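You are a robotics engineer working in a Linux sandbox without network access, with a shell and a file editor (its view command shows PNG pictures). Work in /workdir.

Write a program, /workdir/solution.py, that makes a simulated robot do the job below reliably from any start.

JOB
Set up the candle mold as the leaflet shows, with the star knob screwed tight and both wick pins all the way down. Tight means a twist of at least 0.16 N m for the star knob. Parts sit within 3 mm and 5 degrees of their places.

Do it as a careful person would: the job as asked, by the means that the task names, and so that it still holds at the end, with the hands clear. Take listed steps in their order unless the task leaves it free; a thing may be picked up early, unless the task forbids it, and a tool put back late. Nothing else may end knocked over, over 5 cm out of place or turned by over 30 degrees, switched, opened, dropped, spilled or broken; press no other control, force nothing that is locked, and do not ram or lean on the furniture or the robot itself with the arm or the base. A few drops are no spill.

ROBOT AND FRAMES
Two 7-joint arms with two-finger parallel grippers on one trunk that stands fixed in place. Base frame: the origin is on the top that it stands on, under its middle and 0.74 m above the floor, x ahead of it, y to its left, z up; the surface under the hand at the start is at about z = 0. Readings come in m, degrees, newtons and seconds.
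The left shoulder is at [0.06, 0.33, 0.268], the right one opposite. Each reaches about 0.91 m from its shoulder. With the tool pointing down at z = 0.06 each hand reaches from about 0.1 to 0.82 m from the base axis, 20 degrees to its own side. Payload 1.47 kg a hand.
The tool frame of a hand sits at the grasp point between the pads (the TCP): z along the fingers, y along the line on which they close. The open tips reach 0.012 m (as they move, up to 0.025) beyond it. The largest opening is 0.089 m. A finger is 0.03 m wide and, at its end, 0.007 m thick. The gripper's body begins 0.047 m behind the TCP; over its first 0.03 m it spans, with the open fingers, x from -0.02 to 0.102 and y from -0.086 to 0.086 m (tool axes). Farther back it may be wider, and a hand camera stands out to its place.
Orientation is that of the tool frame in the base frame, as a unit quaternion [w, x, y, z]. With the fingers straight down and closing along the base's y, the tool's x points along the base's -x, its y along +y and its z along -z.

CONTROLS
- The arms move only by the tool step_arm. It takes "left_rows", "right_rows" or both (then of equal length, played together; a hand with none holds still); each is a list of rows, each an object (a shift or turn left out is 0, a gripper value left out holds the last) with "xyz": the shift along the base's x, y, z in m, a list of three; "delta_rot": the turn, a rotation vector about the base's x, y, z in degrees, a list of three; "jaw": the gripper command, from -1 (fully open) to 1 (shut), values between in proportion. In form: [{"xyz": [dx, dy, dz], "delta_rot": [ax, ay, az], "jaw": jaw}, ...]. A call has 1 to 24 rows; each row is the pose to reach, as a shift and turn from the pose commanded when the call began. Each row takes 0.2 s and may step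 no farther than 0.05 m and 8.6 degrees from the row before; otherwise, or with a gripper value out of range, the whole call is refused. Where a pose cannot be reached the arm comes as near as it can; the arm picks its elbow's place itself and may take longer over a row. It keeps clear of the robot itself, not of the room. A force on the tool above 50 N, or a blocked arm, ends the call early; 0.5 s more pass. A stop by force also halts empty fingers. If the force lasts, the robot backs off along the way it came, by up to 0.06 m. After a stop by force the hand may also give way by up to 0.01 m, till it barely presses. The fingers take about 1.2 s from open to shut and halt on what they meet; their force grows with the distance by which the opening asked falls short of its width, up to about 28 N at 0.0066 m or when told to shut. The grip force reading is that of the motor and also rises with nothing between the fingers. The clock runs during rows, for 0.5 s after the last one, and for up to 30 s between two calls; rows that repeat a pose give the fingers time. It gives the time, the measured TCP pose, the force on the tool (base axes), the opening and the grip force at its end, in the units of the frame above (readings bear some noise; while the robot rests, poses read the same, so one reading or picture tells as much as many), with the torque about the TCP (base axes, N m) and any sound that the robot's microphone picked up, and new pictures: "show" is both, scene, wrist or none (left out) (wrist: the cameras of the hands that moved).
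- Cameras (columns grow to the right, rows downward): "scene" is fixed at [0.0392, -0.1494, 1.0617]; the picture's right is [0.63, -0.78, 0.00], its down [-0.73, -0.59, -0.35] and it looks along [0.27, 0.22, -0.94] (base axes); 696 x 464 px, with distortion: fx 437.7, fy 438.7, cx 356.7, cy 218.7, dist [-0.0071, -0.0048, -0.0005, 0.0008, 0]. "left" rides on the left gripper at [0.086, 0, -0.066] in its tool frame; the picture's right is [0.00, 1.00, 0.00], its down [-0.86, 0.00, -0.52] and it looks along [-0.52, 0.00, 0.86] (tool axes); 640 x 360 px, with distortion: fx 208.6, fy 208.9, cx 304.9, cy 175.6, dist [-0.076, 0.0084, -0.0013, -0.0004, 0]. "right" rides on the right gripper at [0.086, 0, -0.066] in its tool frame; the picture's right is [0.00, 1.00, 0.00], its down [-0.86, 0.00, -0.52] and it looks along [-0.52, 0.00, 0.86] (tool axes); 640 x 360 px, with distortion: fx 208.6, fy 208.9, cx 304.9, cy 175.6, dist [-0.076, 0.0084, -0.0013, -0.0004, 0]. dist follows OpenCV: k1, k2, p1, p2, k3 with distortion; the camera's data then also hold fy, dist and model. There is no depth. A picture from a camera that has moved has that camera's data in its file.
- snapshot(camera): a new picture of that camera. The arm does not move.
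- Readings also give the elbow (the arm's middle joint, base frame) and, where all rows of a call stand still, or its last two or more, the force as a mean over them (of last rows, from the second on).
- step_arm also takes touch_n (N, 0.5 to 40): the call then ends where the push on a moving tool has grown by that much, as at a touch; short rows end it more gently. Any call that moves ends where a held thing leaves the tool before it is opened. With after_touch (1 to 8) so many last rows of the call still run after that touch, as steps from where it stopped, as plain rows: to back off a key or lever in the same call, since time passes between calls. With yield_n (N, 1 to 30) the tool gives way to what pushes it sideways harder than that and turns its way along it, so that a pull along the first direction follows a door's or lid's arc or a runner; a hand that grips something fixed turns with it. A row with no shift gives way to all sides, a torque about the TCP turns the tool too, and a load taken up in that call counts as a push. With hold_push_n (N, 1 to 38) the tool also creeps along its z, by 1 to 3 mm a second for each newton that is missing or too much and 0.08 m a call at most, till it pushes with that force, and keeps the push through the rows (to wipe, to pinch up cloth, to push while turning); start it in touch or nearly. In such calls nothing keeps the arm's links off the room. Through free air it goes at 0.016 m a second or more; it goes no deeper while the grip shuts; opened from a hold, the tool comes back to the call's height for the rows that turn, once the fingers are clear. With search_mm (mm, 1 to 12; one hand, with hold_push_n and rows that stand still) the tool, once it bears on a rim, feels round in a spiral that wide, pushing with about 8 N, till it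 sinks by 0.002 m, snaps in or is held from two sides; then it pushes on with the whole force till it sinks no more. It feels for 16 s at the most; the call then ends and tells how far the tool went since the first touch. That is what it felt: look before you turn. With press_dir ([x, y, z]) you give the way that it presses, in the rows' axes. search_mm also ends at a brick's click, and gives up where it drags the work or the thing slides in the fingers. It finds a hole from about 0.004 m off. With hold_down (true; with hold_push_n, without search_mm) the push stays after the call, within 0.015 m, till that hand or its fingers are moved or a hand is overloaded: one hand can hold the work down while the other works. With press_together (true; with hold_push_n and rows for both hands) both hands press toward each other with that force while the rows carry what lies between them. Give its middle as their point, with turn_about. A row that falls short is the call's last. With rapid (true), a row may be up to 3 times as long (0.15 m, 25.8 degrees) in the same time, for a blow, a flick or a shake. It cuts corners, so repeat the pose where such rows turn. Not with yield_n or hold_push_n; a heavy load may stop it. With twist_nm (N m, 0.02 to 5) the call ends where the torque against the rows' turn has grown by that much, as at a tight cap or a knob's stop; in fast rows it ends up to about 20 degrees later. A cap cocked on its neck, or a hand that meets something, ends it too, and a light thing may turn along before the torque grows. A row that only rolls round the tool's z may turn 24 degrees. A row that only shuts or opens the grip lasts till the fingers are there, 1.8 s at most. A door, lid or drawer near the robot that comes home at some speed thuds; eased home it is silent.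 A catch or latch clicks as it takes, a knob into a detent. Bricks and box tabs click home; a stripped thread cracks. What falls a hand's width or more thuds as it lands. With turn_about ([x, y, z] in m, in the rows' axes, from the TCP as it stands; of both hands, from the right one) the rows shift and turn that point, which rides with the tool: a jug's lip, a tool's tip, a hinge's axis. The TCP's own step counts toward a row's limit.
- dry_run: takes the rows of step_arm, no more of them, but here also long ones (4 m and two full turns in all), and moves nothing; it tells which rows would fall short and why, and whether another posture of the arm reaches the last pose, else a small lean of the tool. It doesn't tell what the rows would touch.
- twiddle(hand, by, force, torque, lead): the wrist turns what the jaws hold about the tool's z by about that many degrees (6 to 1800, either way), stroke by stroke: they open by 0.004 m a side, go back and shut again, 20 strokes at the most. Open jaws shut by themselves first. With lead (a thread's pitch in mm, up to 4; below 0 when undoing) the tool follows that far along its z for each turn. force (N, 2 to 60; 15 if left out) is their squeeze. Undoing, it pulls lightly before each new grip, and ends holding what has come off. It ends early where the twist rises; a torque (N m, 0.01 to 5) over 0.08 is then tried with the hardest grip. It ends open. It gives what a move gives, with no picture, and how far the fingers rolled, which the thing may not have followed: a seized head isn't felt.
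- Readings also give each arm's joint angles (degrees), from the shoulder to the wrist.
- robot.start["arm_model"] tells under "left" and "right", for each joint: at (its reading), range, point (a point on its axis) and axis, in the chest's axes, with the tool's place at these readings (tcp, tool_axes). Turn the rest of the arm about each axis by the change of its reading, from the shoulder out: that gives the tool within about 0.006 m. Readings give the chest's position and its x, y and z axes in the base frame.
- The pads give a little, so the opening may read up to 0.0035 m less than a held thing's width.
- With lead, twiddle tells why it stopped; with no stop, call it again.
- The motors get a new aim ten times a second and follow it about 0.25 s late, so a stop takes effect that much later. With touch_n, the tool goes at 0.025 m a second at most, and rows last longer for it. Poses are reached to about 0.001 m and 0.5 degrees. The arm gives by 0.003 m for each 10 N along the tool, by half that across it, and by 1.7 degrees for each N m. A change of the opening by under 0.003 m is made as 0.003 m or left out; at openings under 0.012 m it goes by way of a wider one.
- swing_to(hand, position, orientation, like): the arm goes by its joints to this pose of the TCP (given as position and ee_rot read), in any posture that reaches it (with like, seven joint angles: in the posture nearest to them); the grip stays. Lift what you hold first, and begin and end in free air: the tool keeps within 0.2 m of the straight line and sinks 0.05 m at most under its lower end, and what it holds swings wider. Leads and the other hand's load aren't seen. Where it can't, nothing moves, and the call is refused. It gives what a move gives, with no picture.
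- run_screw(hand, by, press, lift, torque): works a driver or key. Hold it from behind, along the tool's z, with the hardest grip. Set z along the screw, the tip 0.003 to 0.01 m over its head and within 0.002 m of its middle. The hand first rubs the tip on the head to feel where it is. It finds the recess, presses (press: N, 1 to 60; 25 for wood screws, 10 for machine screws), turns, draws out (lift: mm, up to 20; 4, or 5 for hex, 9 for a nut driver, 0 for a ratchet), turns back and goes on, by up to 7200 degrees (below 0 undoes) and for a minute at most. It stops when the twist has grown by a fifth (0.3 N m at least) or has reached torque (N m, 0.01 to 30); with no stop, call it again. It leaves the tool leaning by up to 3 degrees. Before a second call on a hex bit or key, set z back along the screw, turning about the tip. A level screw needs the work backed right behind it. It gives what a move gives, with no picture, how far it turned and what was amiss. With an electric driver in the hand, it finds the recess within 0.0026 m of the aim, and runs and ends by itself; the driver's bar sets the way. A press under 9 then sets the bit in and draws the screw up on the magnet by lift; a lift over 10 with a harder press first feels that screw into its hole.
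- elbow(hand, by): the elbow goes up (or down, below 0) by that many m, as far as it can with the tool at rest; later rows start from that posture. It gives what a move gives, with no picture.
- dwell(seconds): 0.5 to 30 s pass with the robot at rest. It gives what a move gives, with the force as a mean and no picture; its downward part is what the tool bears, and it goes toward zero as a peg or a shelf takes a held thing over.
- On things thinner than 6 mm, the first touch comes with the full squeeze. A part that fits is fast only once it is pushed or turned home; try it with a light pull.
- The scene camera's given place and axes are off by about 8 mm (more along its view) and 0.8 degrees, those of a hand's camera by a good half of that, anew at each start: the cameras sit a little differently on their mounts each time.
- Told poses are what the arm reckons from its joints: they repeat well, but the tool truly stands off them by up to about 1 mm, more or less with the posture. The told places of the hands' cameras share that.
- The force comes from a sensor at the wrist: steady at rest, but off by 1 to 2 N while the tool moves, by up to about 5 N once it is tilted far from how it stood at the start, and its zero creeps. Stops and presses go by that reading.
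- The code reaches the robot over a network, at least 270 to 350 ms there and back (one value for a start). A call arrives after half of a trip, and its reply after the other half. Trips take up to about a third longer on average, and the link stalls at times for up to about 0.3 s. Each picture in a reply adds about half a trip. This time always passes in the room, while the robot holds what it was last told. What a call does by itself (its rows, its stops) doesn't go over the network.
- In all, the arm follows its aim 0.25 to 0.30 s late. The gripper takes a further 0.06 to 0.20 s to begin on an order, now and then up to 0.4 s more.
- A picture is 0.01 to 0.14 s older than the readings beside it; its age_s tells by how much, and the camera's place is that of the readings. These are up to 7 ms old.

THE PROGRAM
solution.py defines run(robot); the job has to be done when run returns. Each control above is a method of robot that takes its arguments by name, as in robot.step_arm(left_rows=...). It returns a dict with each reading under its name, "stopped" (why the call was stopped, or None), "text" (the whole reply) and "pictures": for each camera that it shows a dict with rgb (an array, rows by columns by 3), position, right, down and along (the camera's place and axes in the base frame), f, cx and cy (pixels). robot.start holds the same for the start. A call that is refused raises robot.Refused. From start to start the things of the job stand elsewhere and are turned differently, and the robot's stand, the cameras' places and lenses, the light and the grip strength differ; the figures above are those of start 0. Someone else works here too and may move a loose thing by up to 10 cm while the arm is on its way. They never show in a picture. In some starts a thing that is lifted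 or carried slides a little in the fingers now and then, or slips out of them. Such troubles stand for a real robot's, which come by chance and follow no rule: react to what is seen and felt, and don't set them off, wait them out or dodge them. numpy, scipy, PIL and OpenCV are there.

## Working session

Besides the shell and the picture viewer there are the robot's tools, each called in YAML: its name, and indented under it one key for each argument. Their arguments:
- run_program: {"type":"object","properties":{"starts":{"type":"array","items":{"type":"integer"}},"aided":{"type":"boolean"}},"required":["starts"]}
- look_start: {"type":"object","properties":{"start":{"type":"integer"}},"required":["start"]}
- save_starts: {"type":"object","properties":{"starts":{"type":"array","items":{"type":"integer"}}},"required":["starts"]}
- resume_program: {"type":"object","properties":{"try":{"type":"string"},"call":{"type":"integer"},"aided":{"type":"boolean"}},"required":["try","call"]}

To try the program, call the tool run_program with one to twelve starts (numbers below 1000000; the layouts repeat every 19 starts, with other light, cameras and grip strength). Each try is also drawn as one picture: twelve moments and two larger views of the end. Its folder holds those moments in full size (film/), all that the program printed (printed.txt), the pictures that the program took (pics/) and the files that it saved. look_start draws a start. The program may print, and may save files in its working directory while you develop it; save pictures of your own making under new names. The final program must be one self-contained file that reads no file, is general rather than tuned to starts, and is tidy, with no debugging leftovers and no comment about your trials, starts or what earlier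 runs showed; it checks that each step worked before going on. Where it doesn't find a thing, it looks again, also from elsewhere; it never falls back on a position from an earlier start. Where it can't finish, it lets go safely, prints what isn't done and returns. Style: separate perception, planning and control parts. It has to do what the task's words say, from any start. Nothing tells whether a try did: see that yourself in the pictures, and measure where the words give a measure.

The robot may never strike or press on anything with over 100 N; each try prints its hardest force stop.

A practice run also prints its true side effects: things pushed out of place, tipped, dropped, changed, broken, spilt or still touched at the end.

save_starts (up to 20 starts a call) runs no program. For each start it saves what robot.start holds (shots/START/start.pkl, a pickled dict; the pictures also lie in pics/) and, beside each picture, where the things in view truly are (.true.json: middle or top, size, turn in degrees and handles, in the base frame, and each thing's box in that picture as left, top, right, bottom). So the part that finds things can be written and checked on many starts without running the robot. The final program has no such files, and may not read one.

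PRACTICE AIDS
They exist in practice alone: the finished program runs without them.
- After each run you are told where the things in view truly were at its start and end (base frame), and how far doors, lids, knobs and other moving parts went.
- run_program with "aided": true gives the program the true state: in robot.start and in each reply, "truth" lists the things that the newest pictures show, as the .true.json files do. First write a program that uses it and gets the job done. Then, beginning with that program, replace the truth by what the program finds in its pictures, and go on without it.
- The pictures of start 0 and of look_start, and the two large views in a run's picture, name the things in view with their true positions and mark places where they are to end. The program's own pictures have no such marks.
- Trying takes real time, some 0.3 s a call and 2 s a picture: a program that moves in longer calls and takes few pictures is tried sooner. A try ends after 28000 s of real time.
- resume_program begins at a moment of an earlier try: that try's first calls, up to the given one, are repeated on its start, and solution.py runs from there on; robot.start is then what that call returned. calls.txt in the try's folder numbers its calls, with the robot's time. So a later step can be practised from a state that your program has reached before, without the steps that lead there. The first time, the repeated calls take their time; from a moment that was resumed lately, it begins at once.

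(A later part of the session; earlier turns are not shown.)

```bash
cd /workdir/dev; wc -l src/*.py; cat build.sh; cat src/00_head.py src/10_parts.py src/15_hand.py
```

```text
   173 src/00_head.py
   171 src/10_parts.py
    18 src/15_hand.py
   270 src/20_perception.py
   379 src/25_scene.py
   283 src/30_planning.py
   158 src/35_grasps.py
   177 src/38_planner.py
   162 src/40_control.py
   337 src/50_job.py
  2128 total
#!/bin/bash
# build.sh: development build; build.sh final: the program alone
cd /workdir
if [ "$1" = final ]; then cat dev/src/[0-5]*.py > solution.py; else cat dev/src/[0-5]*.py dev/truthlib.py dev/dbg.py "$@" > solution.py; fi
python3 -m py_compile solution.py && wc -l solution.py
"""Sets up the two-cavity candle mold: seals, tubes, yoke, star knob, wick pins.

The file has five parts: geometry and the parts' shapes, perception, planning, control, and the job.
Poses are 4 x 4 matrices in the base frame; lengths are in m and angles in degrees.
"""
import heapq
import itertools
from collections import Counter
from dataclasses import dataclass, field, replace
from functools import cache, partial

import cv2
import numpy as np
from scipy.linalg import block_diag
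from scipy.ndimage import median_filter, minimum_filter
from scipy.spatial.distance import cdist
from scipy.spatial.transform import Rotation

SIDES = ("left", "right")
OTHER = {"left": "right", "right": "left"}
OUTWARD = {"left": 1, "right": -1}
UP = np.array([0.0, 0.0, 1.0])


class Trouble(Exception):
    """A step did not work as planned; the job looks again and tries anew."""


class Barred(Trouble):
    """The arm has no way to a posture, or the robot refused it."""


class Stuck(Trouble):
    """No plan was found for the scene as it is known."""


class Moved(Trouble):
    """A thing is not where the plan had it."""


# ======================================================================================================
# Geometry
# ======================================================================================================

def frame(rotation=None, origin=(0.0, 0.0, 0.0)):
    pose = np.eye(4)
    if rotation is not None:
        pose[:3, :3] = rotation
    pose[:3, 3] = origin
    return pose


def shift(x=0.0, y=0.0, z=0.0):
    return frame(None, (x, y, z))


def spin(axis, degrees):
    """Turn about axis "x", "y" or "z"; an array of angles gives an array of poses."""
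    angle = np.radians(np.asarray(degrees, float))
    i, j = {"x": (1, 2), "y": (2, 0), "z": (0, 1)}[axis]
    pose = np.zeros(angle.shape + (4, 4)) + np.eye(4)
    pose[..., i, i] = pose[..., j, j] = np.cos(angle)
    pose[..., j, i] = np.sin(angle)
    pose[..., i, j] = -pose[..., j, i]
    return pose


def invert(pose):
    return frame(pose[:3, :3].T, -pose[:3, :3].T @ pose[:3, 3])


def carry(pose, points):
    """Points given in a frame (or in each of many frames), in that frame's parent."""
    return np.asarray(points) @ np.swapaxes(pose[..., :3, :3], -1, -2) + (
        pose[:3, 3] if pose.ndim == 2 else pose[..., None, :3, 3])


def unit(vectors):
    return vectors / (np.linalg.norm(vectors, axis=-1, keepdims=True) + 1e-12)


def moved(pose, by):
    return frame(pose[:3, :3], pose[:3, 3] + by)


def nudged(pose, by, pivot):
    """The pose shifted by by[:3] and turned about the pivot by the rotation vector by[3:] (radians)."""
    return frame(Rotation.from_rotvec(by[3:]).as_matrix(), pivot + by[:3]) @ moved(pose, -pivot)


def difference(start, end):
    """The shift and the rotation vector, both in the parent's axes, that lead from start to end."""
    turn = Rotation.from_matrix(end[:3, :3] @ start[:3, :3].T).as_rotvec(degrees=True)
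    return end[:3, 3] - start[:3, 3], turn


def between(start, end, step, turn_step):
    """Poses on the straight way from start to end, without start."""
    way, turn = difference(start, end)
    count = int(np.ceil(max(np.linalg.norm(way) / step, np.linalg.norm(turn) / turn_step, 1e-6)))
    return [frame(Rotation.from_rotvec(turn * t, degrees=True).as_matrix() @ start[:3, :3], start[:3, 3] + way * t)
            for t in np.arange(1, count + 1) / count]


def angle_between(a, b):
    return float(np.degrees(np.arctan2(np.linalg.norm(np.cross(a, b)), np.dot(a, b))))


def bearing(vector):
    return float(np.degrees(np.arctan2(vector[1], vector[0])))


def heading(pose):
    return bearing(pose[:3, 0])


def ramp(values, low, high):
    return np.clip((values - low) / (high - low), 0, 1)


def ring(radius, count, z=0.0):
    angle = np.arange(count) * 2 * np.pi / count
    return np.stack([radius * np.cos(angle), radius * np.sin(angle), np.full(count, z)], 1)


def lattice(xs, ys, zs):
    return np.array(list(itertools.product(xs, ys, zs)), float)


@dataclass
class Solid:
    """A box, or a drum about its own z, for collision checks."""
    pose: np.ndarray
    half: np.ndarray
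    round: bool = False

    def at(self, pose):
        return Solid(pose @ self.pose, self.half, self.round)

    def distance(self, points):
        local = (points - self.pose[:3, 3]) @ self.pose[:3, :3]
        if self.round:
            out = np.stack([np.hypot(local[..., 0], local[..., 1]), np.abs(local[..., 2])], -1) - self.half[1:]
        else:
            out = np.abs(local) - self.half
        return np.linalg.norm(np.maximum(out, 0), axis=-1) + np.minimum(out.max(-1), 0)

    def blocks(self, eye, points):
        """Which points are hidden from the eye by this solid."""
        start = self.pose[:3, :3].T @ (eye - self.pose[:3, 3])[:, None]
        ray = self.pose[:3, :3].T @ (points - eye).T + 1e-12
        through, half = -start / ray, np.abs(self.half[:, None] / ray)
        enter, leave = (through - half).max(0), (through + half).min(0)
        if self.round:
            square = ray[0] ** 2 + ray[1] ** 2
            through = -(start[0] * ray[0] + start[1] * ray[1]) / square
            half = np.sqrt(np.maximum(through ** 2 - (start[0] ** 2 + start[1] ** 2 - self.half[0] ** 2) / square, 0))
            enter, leave = np.maximum(enter, through - half), np.minimum(leave, through + half)
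        return np.maximum(enter, 0) < np.minimum(leave, 1 - 0.001 / np.linalg.norm(ray, axis=0))

    def surface(self):
        """Points spread over the solid's outline."""
        xs, ys, zs = (np.linspace(-h, h, int(2 * h / 0.015) + 2) for h in self.half)
        local = np.vstack([ring(self.half[0], 8, z) for z in zs]) if self.round else lattice(xs, ys, zs)
        return carry(self.pose, local)


def box(length, width, bottom, top, x=0.0, y=0.0):
    return Solid(shift(x, y, (bottom + top) / 2), np.array([length, width, top - bottom]) / 2)


def drum(radius, bottom, top):
    return Solid(shift(z=(bottom + top) / 2), np.array([radius, radius, (top - bottom) / 2]), True)


# ======================================================================================================
# The kit. Each part has its origin under its middle and its z upward as it sits in the finished mold.
# ======================================================================================================

PLATE = (0.170, 0.076, 0.012)
CAVITY_X, RECESS_RADIUS, RECESS_FLOOR = 0.045, 0.026, 0.010
POST_RADIUS, POST_TOP = 0.004, 0.124
FLANGE_RADIUS, FLANGE_TOP, PLUG_RADIUS, SEAL_TOP = 0.025, 0.010, 0.0215, 0.018
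TUBE_RADIUS, BORE_RADIUS, TUBE_LENGTH = 0.0244, 0.0219, 0.0848
YOKE, BOSS_HEIGHT = (0.146, 0.020, 0.018), 0.006
HUB_RADIUS, HUB_TOP, STAR_RADIUS, STAR_FLATS, KNOB_TOP = 0.008, 0.011, 0.018, 0.032, 0.023
SHAFT_RADIUS, HEAD_RADIUS, HEAD_BOTTOM, PIN_TOP = 0.002, 0.007, 0.096, 0.118
THREAD_PITCH_MM, TIGHT_TWIST = 1.25, 0.22
BOARD = (0.170, 0.190, 0.009)
HOLDER_RADIUS, HOLDER_TOP, PIN_IN_HOLDER = 0.016, 0.049, 0.011
LEAFLET_WIDTH, LEAFLET_LENGTH, LEAFLET_LEAN, LEAFLET_DEPTH = 0.420, 0.297, 27.0, 0.193

TUBE_SEAT = RECESS_FLOOR + FLANGE_TOP
YOKE_TOP = TUBE_SEAT + TUBE_LENGTH + YOKE[2] - BOSS_HEIGHT
SEAT_HEIGHT = {"seal": RECESS_FLOOR, "tube": TUBE_SEAT, "yoke": YOKE_TOP - YOKE[2], "knob": YOKE_TOP,
               "pin": YOKE_TOP - HEAD_BOTTOM}
ENTRY_DEPTH = {"seal": PLATE[2] - RECESS_FLOOR, "tube": SEAL_TOP - FLANGE_TOP, "knob": POST_TOP - YOKE_TOP,
               "yoke": POST_TOP - YOKE_TOP + YOKE[2] - BOSS_HEIGHT, "pin": HEAD_BOTTOM}

SOLIDS = {
    "base": [box(PLATE[0], PLATE[1], 0, PLATE[2]), drum(POST_RADIUS, 0, POST_TOP)],
    "seal": [drum(FLANGE_RADIUS, 0, FLANGE_TOP), drum(PLUG_RADIUS, FLANGE_TOP, SEAL_TOP)],
    "tube": [drum(TUBE_RADIUS, 0, TUBE_LENGTH)],
    "yoke": [box(YOKE[0], YOKE[1], 0, YOKE[2])],
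    "knob": [drum(HUB_RADIUS, 0, HUB_TOP), drum(STAR_RADIUS, HUB_TOP, KNOB_TOP)],
    "pin": [drum(SHAFT_RADIUS, 0, HEAD_BOTTOM), drum(HEAD_RADIUS, HEAD_BOTTOM, PIN_TOP)],
    "board": [box(BOARD[0], BOARD[1], 0, BOARD[2])],
    "holder": [drum(HOLDER_RADIUS, 0, HOLDER_TOP)],
    "leaflet": [box(LEAFLET_WIDTH, 0.02, 0, LEAFLET_LENGTH + 0.006, y=0.008).at(spin("x", -LEAFLET_LEAN)),
                box(LEAFLET_WIDTH, LEAFLET_DEPTH, 0, 0.01, y=0.097), box(LEAFLET_WIDTH, 0.10, 0, 0.16, y=0.135),
                box(0.26, 0.025, 0, 0.26).at(shift(y=0.172) @ spin("x", 8))],
}


def lathe(*profile, x=0.0, y=0.0):
    """Points on a round body with these (radius, height) corners."""
    return np.vstack([ring(radius, 36, z) for radius, z in profile]) + (x, y, 0)


def slab(length, width, corner, *heights, x=0.0):
    """Points round a rectangle with rounded corners, at each height."""
    arcs = carry(spin("z", 7.5), ring(corner, 24))
    outline = arcs + np.sign(arcs) * (length / 2 - corner, width / 2 - corner, 0)
    return np.vstack([outline + (x, 0, z) for z in heights])


def boss(x):
    """Points on one of the yoke's bosses: a chamfered disc with flat sides."""
    points = lathe((0.0198, 0), (0.0215, 0.002), (0.0215, BOSS_HEIGHT), x=x)
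    half_width = np.where(points[:, 2] > 0, 0.0095, 0.008)
    points[:, 1] = np.clip(points[:, 1], -half_width, half_width)
    return points


def lobe(turn):
    """Points round one lobe of the star knob."""
    angle = np.arange(-18, 19, 4.0)
    radius = 0.0151 + 0.0026 * np.cos(np.radians(6 * angle))
    outline = np.vstack([radius[:, None] * spin("z", turn + angle)[:, :3, 0], np.zeros(3)])
    return np.vstack([outline + 0.0116 * UP, outline + 0.0224 * UP])


# Convex lumps, with their paints, whose joint outline is what a camera sees of a part.
LUMPS = {
    "base": [("metal", lathe((POST_RADIUS, PLATE[2]), (POST_RADIUS, POST_TOP - 0.002), (0.0028, POST_TOP)))],
    "seal": [("red", lathe((0.024, 0), (FLANGE_RADIUS, 0.001), (FLANGE_RADIUS, FLANGE_TOP))),
             ("red", lathe((PLUG_RADIUS, FLANGE_TOP), (PLUG_RADIUS, 0.014), (0.0198, SEAL_TOP)))],
    "tube": [("metal", lathe((TUBE_RADIUS, 0), (TUBE_RADIUS, TUBE_LENGTH)))],
    "yoke": [("yellow", slab(YOKE[0], YOKE[1], 0.005, BOSS_HEIGHT, YOKE[2]))]
    + [("yellow", boss(x)) for x in (-CAVITY_X, CAVITY_X)],
    "knob": [("slate", lathe((HUB_RADIUS, 0), (HUB_RADIUS, HUB_TOP))),
             ("slate", lathe((0.0136, 0.0116), (0.0136, 0.0224)))] + [("slate", lobe(60 * k)) for k in range(6)],
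    "pin": [("metal", lathe((0.001, 0), (SHAFT_RADIUS, 0.002), (SHAFT_RADIUS, HEAD_BOTTOM))),
            ("blue", lathe((0.006, HEAD_BOTTOM), (HEAD_RADIUS, 0.097), (HEAD_RADIUS, 0.116), (0.0053, PIN_TOP)))],
    "board": [("not mat", slab(BOARD[0], BOARD[1], 0.010, 0, BOARD[2]))],
    "holder": [("not mat", lathe((HOLDER_RADIUS, 0), (HOLDER_RADIUS, HOLDER_TOP)))],
    "leaflet": [("pale or not mat", carry(pose, slab(LEAFLET_WIDTH, length, 0.001, 0))) for pose, length in (
        (spin("x", 90 - LEAFLET_LEAN) @ shift(y=LEAFLET_LENGTH / 2), LEAFLET_LENGTH),
        (shift(y=LEAFLET_DEPTH / 2 + 0.01), LEAFLET_DEPTH - 0.02))],
}

# Rims of flat faces that are brighter than what lies beyond: (points, face up 1 or down -1, outer 1 or hole -1).
RIMS = {
    "base": [(slab(PLATE[0], PLATE[1], 0.010, PLATE[2]), 1, 1)]
    + [(lathe((RECESS_RADIUS, PLATE[2]), x=x), 1, -1) for x in (-CAVITY_X, CAVITY_X)],
    "seal": [(lathe((0.005, SEAL_TOP)), 1, -1)],
    "tube": [(lathe((radius, z)), face, side) for radius, side in ((TUBE_RADIUS, 1), (BORE_RADIUS, -1))
             for z, face in ((0, -1), (TUBE_LENGTH, 1))],
    "yoke": [(lathe((radius, z), x=x), face, -1)
             for x, radius, bottom in ((-CAVITY_X, 0.0023, 0), (0, 0.0043, BOSS_HEIGHT), (CAVITY_X, 0.0023, 0))
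             for z, face in ((bottom, -1), (YOKE[2], 1))],
}

# Lines along faces that no step or hole crosses: (points, the face's normal).
PLAIN = {"yoke": [(lattice(np.arange(-0.069, 0.0695, 0.001), (y,), (z,)), normal) for side in (-1, 1)
                  for y, z, normal in ((0.0065 * side, YOKE[2], UP), (YOKE[1] / 2 * side, 0.012, (0, side, 0)))]}


def seat_of(kind, end):
    """A part's pose on the base, at its end -1 or 1, or (0) on the post."""
    return shift(end * CAVITY_X, 0, SEAT_HEIGHT[kind])


def spread(shifts, turns):
    """The covariance of a pose from its deviations along (m) and about (degrees) three axes."""
    return np.diag(np.r_[np.broadcast_to(shifts, 3), np.radians(np.broadcast_to(turns, 3))] ** 2)


def spread_about(joint, shifts, turns, middle):
    """The same for deviations along and about a joint's axes, for a body whose middle lies elsewhere."""
    axes = joint[:3, :3]
    lever = np.block([[axes, np.cross(axes.T, middle - joint[:3, 3]).T], [np.zeros((3, 3)), axes]])
    return lever @ spread(shifts, turns) @ lever.T


def twins_of(kind, step=12, any_turn=False):
    """Motions that leave a part looking the same; round parts, or on request all, turn in these steps."""
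    periods = {} if any_turn else {"base": 180, "board": 90, "leaflet": 360, "yoke": 180, "knob": 60}
    turns = spin("z", np.arange(0, 360, periods.get(kind, step)))
    if kind == "tube":
        return np.concatenate([turns, shift(z=TUBE_LENGTH) @ spin("x", 180) @ turns])
    return turns


def nearest_twin(kind, pose, like, any_turn=False):
    """Of the poses in which a part looks the same, the one that is turned most like another."""
    twins = pose @ twins_of(kind, 0.5, any_turn)
    return twins[(twins[:, :3, :3] * like[:3, :3]).sum((1, 2)).argmax()]


@dataclass(eq=False)
class Thing:
    """A thing with its pose, the doubt about that pose, and the parts fitted to it (posed in its own frame)."""
    kind: str
    pose: np.ndarray
    doubt: np.ndarray = field(default_factory=lambda: spread(0.01, 10))
    fitted: list = field(default_factory=list)

    def members(self):
        return [(self.kind, self.pose)] + [(part.kind, self.pose @ part.pose) for part in self.fitted]

    def solids(self):
        return [solid.at(pose) for kind, pose in self.members() for solid in SOLIDS[kind]]

    def points(self):
        return carry(self.pose, np.vstack([points for _, points in LUMPS[self.kind]]))

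    def gap_to(self, pose):
        """How far the thing's points lie from where they would be in that pose, at the most."""
        own = np.vstack([points for _, points in LUMPS[self.kind]])
        return np.linalg.norm(carry(nearest_twin(self.kind, pose, self.pose), own) - self.points(), axis=1).max()

    @property
    def middle(self):
        points = self.points()
        return (points.min(0) + points.max(0)) / 2

    @property
    def size(self):
        return np.ptp(self.points(), axis=0).max()

    @property
    def tilt(self):
        return angle_between(self.pose[:3, 2], UP)


FULL_OPENING = 0.0889
MAST = [drum(0.055, 0, 0.09), box(0.19, 0.06, 0, 0.125, x=-0.03),
        drum(0.04, 0, 0.95).at(shift(0.016, 0, 0) @ spin("y", -13.7))]


def tip_reach(opening):
    """How far the fingertips stand beyond the TCP."""
    return float(np.sqrt(0.055 ** 2 - (opening / 2 - 0.009) ** 2) - 0.030)


def hand_solids(opening):
    """The parts of a hand that stand in its camera's view, in the tool frame."""
    pad, tip = opening / 2, tip_reach(opening)
    fingers = [box(0.032, width, tip - back, tip - front, y=side * (pad + width / 2)) for side in (-1, 1)
               for width, front, back in ((0.008, -0.001, 0.02), (0.015, 0.008, 0.05), (0.04, 0.03, 0.1))]
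    return fingers + [box(0.054, 0.12, -0.12, -0.044)]
```

```bash
cd /workdir/dev; cat src/25_scene.py
```

```text
@dataclass
class Patch:
    """A level area at some height, maybe with a hole, that shows a paint.

    A strict patch may be out of view, but counts heavily where it shows another paint.
    """
    height: float
    paint: str
    area: Solid
    hole: Solid = None
    strict: bool = False


@dataclass
class Sign:
    """How a thing shows from above: patches round the anchor, a point of the thing, which rests in an attitude.

    The patches are tried in the turns given, on a map with this step.
    """
    patches: list
    anchor: tuple
    attitudes: list
    turns: range = range(1)
    step: float = 0.004


def blot(height, paint, around, size, gap):
    """A round or oblong patch of one paint in a band of another."""
    def area(more):
        return drum(size[0] / 2 + more, -1, 1) if len(size) == 1 else box(size[0] + 2 * more, size[1] + 2 * more, -1, 1)
    return [Patch(height, paint, area(0)), Patch(height, around, area(gap + 0.012), area(gap))]


def leaflet_patches():
    """From whichever side it is seen, the leaflet hides the mat, which shows close round its foot."""
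    foot, band = blot(0.0, "not mat", "mat", (LEAFLET_WIDTH - 0.02, LEAFLET_DEPTH - 0.02), 0.02)
    lean = np.tan(np.radians(LEAFLET_LEAN))
    sheet = [Patch(height, "not mat", box(LEAFLET_WIDTH - 0.02, 0.024, -1, 1, y=height * lean - LEAFLET_DEPTH / 2))
             for height in (0.08, 0.16, 0.24)]
    return [band] + [replace(patch, strict=True) for patch in [foot] + sheet]


def attitudes(turns=(0,), tilts=(0,), rolls=(0,)):
    return [spin("z", turn) @ spin("y", tilt) @ spin("z", roll)
            for turn, tilt, roll in itertools.product(turns, tilts, rolls)]


KIT = {"leaflet": 1, "base": 1, "board": 2, "tube": 2, "seal": 2, "pin": 2, "yoke": 1, "knob": 1}
FLAT_LYING = ("leaflet", "base", "board")
HALF_ROUND, COMPASS = range(0, 180, 6), range(0, 360, 30)
TUBE_MIDDLE = (0, 0, TUBE_LENGTH / 2)
SIGNS = {
    "leaflet": [Sign(leaflet_patches(), (0, LEAFLET_DEPTH / 2, 0), attitudes((0, 180)), range(0, 360, 5), 0.01)],
    "base": [Sign(blot(PLATE[2], "pale", "mat", PLATE[:2], 0.003), (0, 0, 0), attitudes((0, 180)), HALF_ROUND, 0.005)],
    "board": [Sign(blot(BOARD[2], "not mat", "mat", BOARD[:2], 0.003), (0, 0, 0), attitudes(), HALF_ROUND, 0.005)],
    "tube": [Sign(blot(0.09, "dark", "not dark", (0.038,), 0.003), (0, 0, TUBE_LENGTH), attitudes()),
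             Sign(blot(0.04, "not mat", "mat", (TUBE_LENGTH, 0.04), 0.006), TUBE_MIDDLE, attitudes(tilts=(90,)),
                  HALF_ROUND),
             Sign(blot(0.045, "pale", "not pale", (TUBE_LENGTH, 0.024), 0.008), TUBE_MIDDLE, attitudes(tilts=(90,)),
                  HALF_ROUND)],
    "seal": [Sign(blot(0.02, "red", "not red", (0.044,), 0.008), (0, 0, FLANGE_TOP),
                  attitudes(tilts=(0, 180)) + attitudes(COMPASS[::3], (18,))),
             Sign(blot(0.03, "red", "not red", (0.014, 0.044), 0.012), (0, 0, 0.008), attitudes((0, 180), (90,)),
                  HALF_ROUND)],
    "yoke": [Sign(blot(0.02, "yellow", "not yellow", YOKE[:2], 0.006), (0, 0, BOSS_HEIGHT),
                  list(spin("x", (0, 90, 180, 270))), HALF_ROUND)],
    "pin": [Sign(blot(0.12, "blue", "not blue", (0.014,), 0.006), (0, 0, 0.11), attitudes()),
            Sign(blot(0.012, "blue", "not blue", (0.016,), 0.006), (0, 0, 0.107), attitudes(range(0, 360, 10), (87,)))],
    "knob": [Sign(blot(0.02, "slate", "not slate", (0.028,), 0.008), (0, 0, 0.014),
                  attitudes((0, 20, 40), (0, 180)) + attitudes(COMPASS, (50, 90), (30,)))],
}
DRIFT = spread((0.001, 0.001, 0.0001), (0.03, 0.03, 1))
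SEAT_PLAY = {"seal": 0.005, "tube": 0.005, "yoke": 0.004, "pin": 0.0025}
PIN_HEIGHTS = (0.0, 0.005, 0.011, 0.018, 0.026)
TABLE_MIDDLE, TABLE_SPAN = np.array([0.5, 0.0, 0.0]), np.array([0.5, 0.66])


def square_grid(span, step):
    """Points in rows and columns, up to span (in x and y) from the origin."""
    xs, ys = (step * np.arange(-count, count + 1) for count in np.broadcast_to(span / step, 2).astype(int))
    return np.stack(np.meshgrid(xs, ys, [0.0], indexing="ij"), -1)[:, :, 0]


def paint_maps(views, points, paints, solids):
    """How well a grid of points matches each paint, the nearer views counting more; and which points show."""
    known, matches = np.zeros(points.shape[:2]), {paint: 0 for paint in paints}
    for view in views:
        seen = view.sees(points.reshape(-1, 3), solids).reshape(known.shape)
        weight = seen / ((points - view.camera[:3, 3]) ** 2).sum(2)
        colours = view.colours(view.pixels(points))
        known += weight
        for paint in matches:
            matches[paint] += weight * paint_match(paint, colours)
    return {paint: np.float32(match / (known + 1e-6)) for paint, match in matches.items()}, np.float32(known > 0)


def sightings(views, sign, solids, middle, span):
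    """Places within span of the middle where the views show a sign, best first: (pose, how well it matches)."""
    size = max(np.linalg.norm(np.abs(patch.area.pose[:2, 3]) + patch.area.half[:2]) for patch in sign.patches)
    places, cells = middle * (1, 1, 0) + square_grid(span, sign.step), square_grid(size, sign.step)
    scores = np.ones((len(sign.turns),) + places.shape[:2], np.float32)
    for height in {patch.height for patch in sign.patches}:
        patches = [patch for patch in sign.patches if patch.height == height]
        matches, known = paint_maps(views, places + height * UP, [patch.paint for patch in patches], solids)
        for (score, turn), patch in itertools.product(zip(scores, sign.turns), patches):
            turned = carry(spin("z", -turn), cells)
            mask = (patch.area.distance(turned) < 0) & (patch.hole.distance(turned) > 0 if patch.hole else True)
            match, seen = (cv2.filter2D(values, -1, np.float32(mask / mask.sum()), borderType=cv2.BORDER_CONSTANT)
                           for values in (matches[patch.paint], known))
            share = (match + 1 - seen) ** 5 if patch.strict else match / np.maximum(seen, 0.7)
            score *= np.clip(share, 0, 1) ** (2 / len(sign.patches))
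    best = scores.max(0)
    while best.max() > 0.12:
        row, column = np.unravel_index(best.argmax(), best.shape)
        place = places[row, column]
        yield shift(*place) @ spin("z", sign.turns[scores[:, row, column].argmax()]), float(best[row, column])
        best[np.linalg.norm(places - place, axis=2) < 0.02 + size / 4] = 0


class Scene:
    """What is known of the table and the things on it."""

    def __init__(self, columns):
        self.things = []
        self.robot = MAST + columns
        self.outline = self.spots = self.bare_spots = None
        self.calibrated = False
        self.held = None
        self.last_fitted = []

    def of_kind(self, kind):
        return [thing for thing in self.things if thing.kind == kind]

    def missing(self, kind):
        return KIT[kind] - sum(member == kind for thing in self.things for member, _ in thing.members())

    def solids(self, without=None):
        return self.robot + [solid for thing in self.things if thing is not without for solid in thing.solids()]

    def map_table(self, views):
        """Finds the outline of the mat, spots all over it, and those with bare mat all round."""
        places = TABLE_MIDDLE + square_grid(TABLE_SPAN, 0.005)
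        matches, _ = paint_maps(views, places, ["mat"], self.robot)
        mat = cv2.medianBlur(np.uint8(matches["mat"] > 0.5), 5)
        count, labels, stats, _ = cv2.connectedComponentsWithStats(mat)
        if count < 2:
            raise Trouble("the mat is not in view")
        areas = stats[1:, cv2.CC_STAT_AREA]
        mat = np.isin(labels, 1 + np.flatnonzero(areas > 0.15 * areas.max()))
        self.outline = cv2.convexHull(np.float32(places[mat][:, :2]))
        self.spots = np.array([spot for spot in places[::2, ::2].reshape(-1, 3) if self.on_table(spot)])
        self.bare_spots = places[::4, ::4][cv2.erode(np.uint8(mat), np.ones((15, 15)))[::4, ::4] > 0]

    def on_table(self, point, margin=0.0):
        return cv2.pointPolygonTest(self.outline, point[:2].tolist(), True) > -margin

    def floor_under(self, points, margin=0.0):
        """The height of the mat, a board or the base plate under each point; they count as wider by the margin."""
        floor = np.zeros(len(points))
        for thing in self.of_kind("board") + self.of_kind("base"):
            plate = thing.solids()[0]
            floor[plate.distance(points * (1, 1, 0) + plate.half[2] * UP) < margin] = 2 * plate.half[2]
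        return floor

    def odds_of(self, guess):
        """How likely a pose is before looking: most parts stand upright, and none floats or cuts into a board."""
        if guess.kind in FLAT_LYING:
            return 1.0
        points = guess.points()
        sunk, lifted = ((points[:, 2] - self.floor_under(points, margin)).min() for margin in (-0.002, 0.002))
        odds = np.interp(guess.tilt, (1.5, 3, 120, 150), (1.0, 0.9, 0.9, 0.8))
        return odds * (0.6 if sunk < -0.004 or lifted > 0.004 else 1.0)

    def resting(self, kind, pose):
        """Guesses at a thing, with the doubt of a first sighting: the pose at each height at which it could rest."""
        guess = Thing(kind, pose, spread((0.012, 0.012, 0.0003), (0.1, 0.1, 7)))
        heights = set(self.floor_under(pose[:3, 3] + ring(0.012, 8)))
        if kind in FLAT_LYING:
            heights = {0.0}
        elif kind == "pin" and guess.tilt < 1:
            heights, guess.doubt = {PIN_IN_HOLDER}, spread((0.012, 0.012, 0.0003), 0.3)
        elif guess.tilt >= 1:
            points, guess.doubt = guess.points(), spread((0.012, 0.012, 0.002), 7)
            heights = {round(pose[2, 3] + (floor - points[:, 2]).max(), 3)
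                       for floor in (min(heights), self.floor_under(points))}
        return [Thing(kind, moved(pose, (height - pose[2, 3]) * UP), guess.doubt) for height in heights]

    def best_leaflet(self, guesses, views):
        """Fits each guess to all views at once; its merit tells how much of the hidden mat it accounts for."""
        hidden, explained = 1.0, np.zeros(len(guesses))
        for guess in guesses:
            fit([guess], views, [], (14, 8, 5, 3, 2))
        for view in views:
            spots = self.spots[view.sees(self.spots, self.robot)]
            if len(spots):
                votes = 1 - 3 * paint_match("mat", view.colours(view.pixels(spots)[None])[0])
                hidden += np.maximum(votes, 0).sum()
                explained += [votes @ (sheet.blocks(view.camera[:3, 3], spots) | foot.blocks(view.camera[:3, 3], spots))
                              for sheet, foot, *_ in (guess.solids() for guess in guesses)]
        return 2 * explained.max() / hidden, guesses[explained.argmax()]

    def best_guess(self, guesses, views, without):
        """Fits each guess to the nearest views that show it; returns the best one's merit and that guess."""
        if guesses[0].kind == "leaflet":
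            return self.best_leaflet(guesses, views)
        points, solids = guesses[0].points()[::7] + 0.002 * UP, self.solids(without)
        worth = [view.sees(points, solids).mean() ** 2 / np.linalg.norm(view.camera[:3, 3] - points.mean(0))
                 for view in views]
        views = [views[i] for i in np.argsort(worth)[::-1][:3 if self.calibrated else 1] if worth[i] > 0]
        others = [thing for thing in self.things if thing is not without]
        for used, reaches, keep in ((views[:1], (8, 4), 5), (views, (4, 3, 2), 1)):
            merits = []
            for guess in guesses:
                doubt = guess.doubt
                (share, shown), = fit([guess], used, others, reaches)
                striped = sum(ramp(stripes(view, guess, solids), 0.12, 0.25) / len(used) for view in used)
                merits.append(self.odds_of(guess) * share * ramp(shown, 0, 20) * (1 - striped / 2))
                guess.doubt = guess.doubt if keep == 1 else doubt
            guesses = [guesses[i] for i in np.argsort(merits)[::-1][:keep]]
        return max(merits), guesses[0]

    def candidates(self, kind, count, overviews, views, old=None):
        """The likeliest new things of a kind, best first, with their merits; near an old one, if that is given."""
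        middle, span = (old.middle, 0.11 + old.size / 2) if old else (TABLE_MIDDLE, TABLE_SPAN)
        found, (tries, overhang) = [], (8, 0.04) if kind == "leaflet" and not old else (count + 2, 0.0)
        for sign in SIGNS[kind]:
            on_table = ((place, match) for place, match in sightings(overviews, sign, self.solids(old), middle, span)
                        if self.on_table(place[:3, 3], overhang))
            first = 0
            for place, match in itertools.islice(on_table, tries):
                first = max(first, match)
                if match < 0.35 * first:
                    break
                poses = [place @ attitude for attitude in sign.attitudes]
                guesses = [guess for pose in poses
                           for guess in self.resting(kind, moved(pose, -pose[:3, :3] @ sign.anchor * (1, 1, 0)))]
                for guess in guesses if kind == "base" else ():
                    guess.fitted = old.fitted if old else self.last_fitted
                merit, guess = self.best_guess(guesses, views, old)
                found.append((merit + match, merit, guess))
        for total, merit, guess in sorted(found, key=lambda entry: -entry[0]):
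            gaps = [np.linalg.norm(guess.middle - Thing(kind, pose).middle)
                    for thing in self.things if thing is not old for member, pose in thing.members() if member == kind]
            if merit > 0.15 and total > 0.85 and min(gaps, default=1) > (0.16 if kind == "board" else 0.03):
                yield merit, guess

    def discover(self, overviews, views, kinds=tuple(KIT)):
        """Looks all over the table for the things that are missing, and adds those that it finds."""
        for kind in kinds:
            count = self.missing(kind)
            for _, thing in itertools.islice(self.candidates(kind, count, overviews, views), count):
                self.things.append(thing)
                if kind == "pin" and thing.tilt < 10:
                    self.things.append(Thing("holder", shift(*thing.pose[:2, 3])))

    def start_anew(self, overviews, views):
        """With the cameras calibrated, measures the leaflet again and finds all other things afresh."""
        _, leaflet = self.best_leaflet(self.resting("leaflet", self.of_kind("leaflet")[0].pose), views)
        self.things, self.calibrated = [leaflet], True
        self.discover(overviews, views)

    def calibrate(self, mount, views):
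        """Corrects a camera's mount from views of the same things; returns whether all views agree on the base."""
        marks = [thing for thing in self.things if thing.kind not in ("leaflet", "holder") and thing.tilt < 1]
        for mark in marks:
            mark.doubt = spread((0.01, 0.01, 0.0003), (0.1, 0.1, 5))
        fit(marks, views, self.things, (14, 9, 6, 4, 3, 2, 2), [mount])
        base = self.of_kind("base")[0]
        checks = [fit([Thing("base", base.pose, base.doubt)], [view], [], (2,))[0] for view in views]
        return all(share > 0.35 for share, shown in checks if shown > 100)

    def shows(self, thing, view):
        """Whether enough of a thing is in view to tell if it is there."""
        points = np.vstack([solid.surface() for solid in thing.solids()]) * (1, 1, 0.95) + 0.002 * UP
        return view.sees(points, self.solids(thing)).mean() > 0.5

    def follow(self, thing, view, old):
        """Fits a new guess at the old thing to one view; returns its confirmed share and that guess."""
        guess = Thing(thing.kind, thing.pose, thing.doubt + DRIFT, thing.fitted)
        if thing.kind in FLAT_LYING:
            guess.pose, guess.doubt = shift(*thing.pose[:2, 3]) @ spin("z", heading(thing.pose)), 9 * DRIFT
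        (share, _), = fit([guess], [view], [other for other in self.things if other is not old], (5, 3, 2))
        return share, guess

    def refind(self, thing, views):
        """A thing near its known pose or, if that matches better, what the newest view shows round there."""
        known = Thing(thing.kind, thing.pose, thing.doubt + 9 * DRIFT, thing.fitted)
        merit, known = self.best_guess([known], views, thing)
        options = [(merit / self.odds_of(known) ** 0.7, known)]
        options += itertools.islice(self.candidates(thing.kind, 1, views[-1:], views, thing), 1)
        return max(options, key=lambda option: option[0])[1]

    def update(self, views, focus, target=None):
        """Checks the things near the focus, and most closely the target, in the newest view.

        A target that is gone is taken off the list; a neighbour stays where it was unless it clearly shows
        elsewhere. Returns how far any of them has moved.
        """
        view, farthest = views[-1], 0.0
        for thing in sorted(self.things, key=lambda thing: thing is not target):
            if thing is not target and (thing is self.held or thing.kind == "holder" or not self.shows(thing, view)
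                                        or np.linalg.norm((thing.middle - focus)[:2]) > 0.22):
                continue
            closely = thing is target and thing.kind != "base"
            share, guess = self.follow(self.refind(thing, views) if closely else thing, view, thing)
            if share < 0.35:
                anew = self.follow(self.refind(thing, [view]), view, thing)
                share, guess = anew if anew[0] > share + 0.1 else (share, guess)
            gap = thing.gap_to(guess.pose) / (3 if thing.kind in ("leaflet", "board") else 1)
            if share > (0.25 if thing is target or gap < 0.004 else 0.45):
                farthest = max(farthest, gap)
                thing.pose, thing.doubt = guess.pose, guess.doubt
            elif thing is target:
                self.lose(thing)
                return np.inf
        return farthest

    def lose(self, thing):
        self.things.remove(thing)
        if thing.kind == "base":
            self.last_fitted = thing.fitted

    def measure_held(self, view, tool, opening):
        """Fits the held part; it is taken to have slid or swivelled between the pads only where that fits better."""
        part, others = self.held, [thing for thing in self.things if thing is not self.held]
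        pads, place, fits = tool @ shift(z=0.015), invert(tool) @ part.pose, []
        narrowing = min(opening / (2 * FLANGE_RADIUS), 1.0) if part.kind == "seal" else 1.0
        squash = invert(place) @ np.diag([1.0, narrowing, 1.0, 1.0]) @ place
        for slide, swivel, reaches, odds in ((0.0002, 0.2, (4, 2), 1.0), (0.003, 0.4, (8, 4, 2), 0.9),
                                             (0.003, 4.0, (8, 4, 2), 0.8), (0.012, 12.0, (18, 10, 5, 3, 2), 0.7)):
            doubt = spread_about(pads, (slide / 12, 0.001, 0), (0.4, swivel, 0.4), part.middle)
            guess = Thing(part.kind, part.pose @ squash, doubt + spread((0.0001, 0.0001, slide), 0))
            (share, _), = fit([guess], [view], others, reaches)
            fits.append((odds * share, guess.pose @ np.linalg.inv(squash)))
        merit, pose = max(fits, key=lambda entry: entry[0])
        if merit > 0.2:
            part.pose = pose
        return merit > 0.2

    def measure_on(self, mold, part, view, doubt, heights=(0.0,)):
        """Fits a part on the mold by itself, from some heights over its seat; returns the best share and pose."""
        rest = Thing("base", mold.pose, fitted=[other for other in mold.fitted if other is not part])
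        others, fits = [thing for thing in self.things if thing is not mold] + [rest], []
        for height in heights:
            guess = Thing(part.kind, moved(mold.pose @ part.pose, height * UP), doubt)
            (share, shown), = fit([guess], [view], others, (6, 3, 2))
            fits.append((share * ramp(shown, 0, 20), guess.pose))
        return max(fits, key=lambda entry: entry[0])

    def pin_seat(self, mold, end, view):
        """A pin's seat at one end of the mold, under the hole of the yoke as that really lies."""
        seat = mold.pose @ seat_of("pin", end)
        yoke = next(part for part in mold.fitted if part.kind == "yoke")
        share, pose = self.measure_on(mold, yoke, view, spread((0.001, 0.001, 0.0003), 0.6))
        if share > 0.5:
            holes = carry(pose, [(-CAVITY_X, 0, YOKE[2]), (CAVITY_X, 0, YOKE[2])])
            seat[:2, 3] = holes[np.linalg.norm(holes - seat[:3, 3], axis=1).argmin(), :2]
        return seat

    def seat(self, part, end, view):
        """Counts a part as fitted if the view shows it in its seat; otherwise it is a loose part again."""
        mold = self.of_kind("base")[0]
        seat = nearest_twin(part.kind, seat_of(part.kind, end), invert(mold.pose) @ part.pose, part.kind == "knob")
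        fitted = Thing(part.kind, seat)
        self.things.remove(part)
        mold.fitted.append(fitted)
        self.update([view], mold.middle, mold)
        if part.kind == "pin":
            share, pose = self.measure_on(mold, fitted, view, spread((0.0005, 0.0005, 0.003), 0.3), PIN_HEIGHTS)
        else:
            share, pose = self.measure_on(mold, fitted, view, spread((0.003, 0.003, 0.001), 1.8))
        if part.kind == "knob" or share > 0.3 and fitted.gap_to(invert(mold.pose) @ pose) < SEAT_PLAY[part.kind]:
            return True
        mold.fitted.remove(fitted)
        if share > 0.3:
            self.things.append(Thing(part.kind, pose, 9 * DRIFT))
        return False
```

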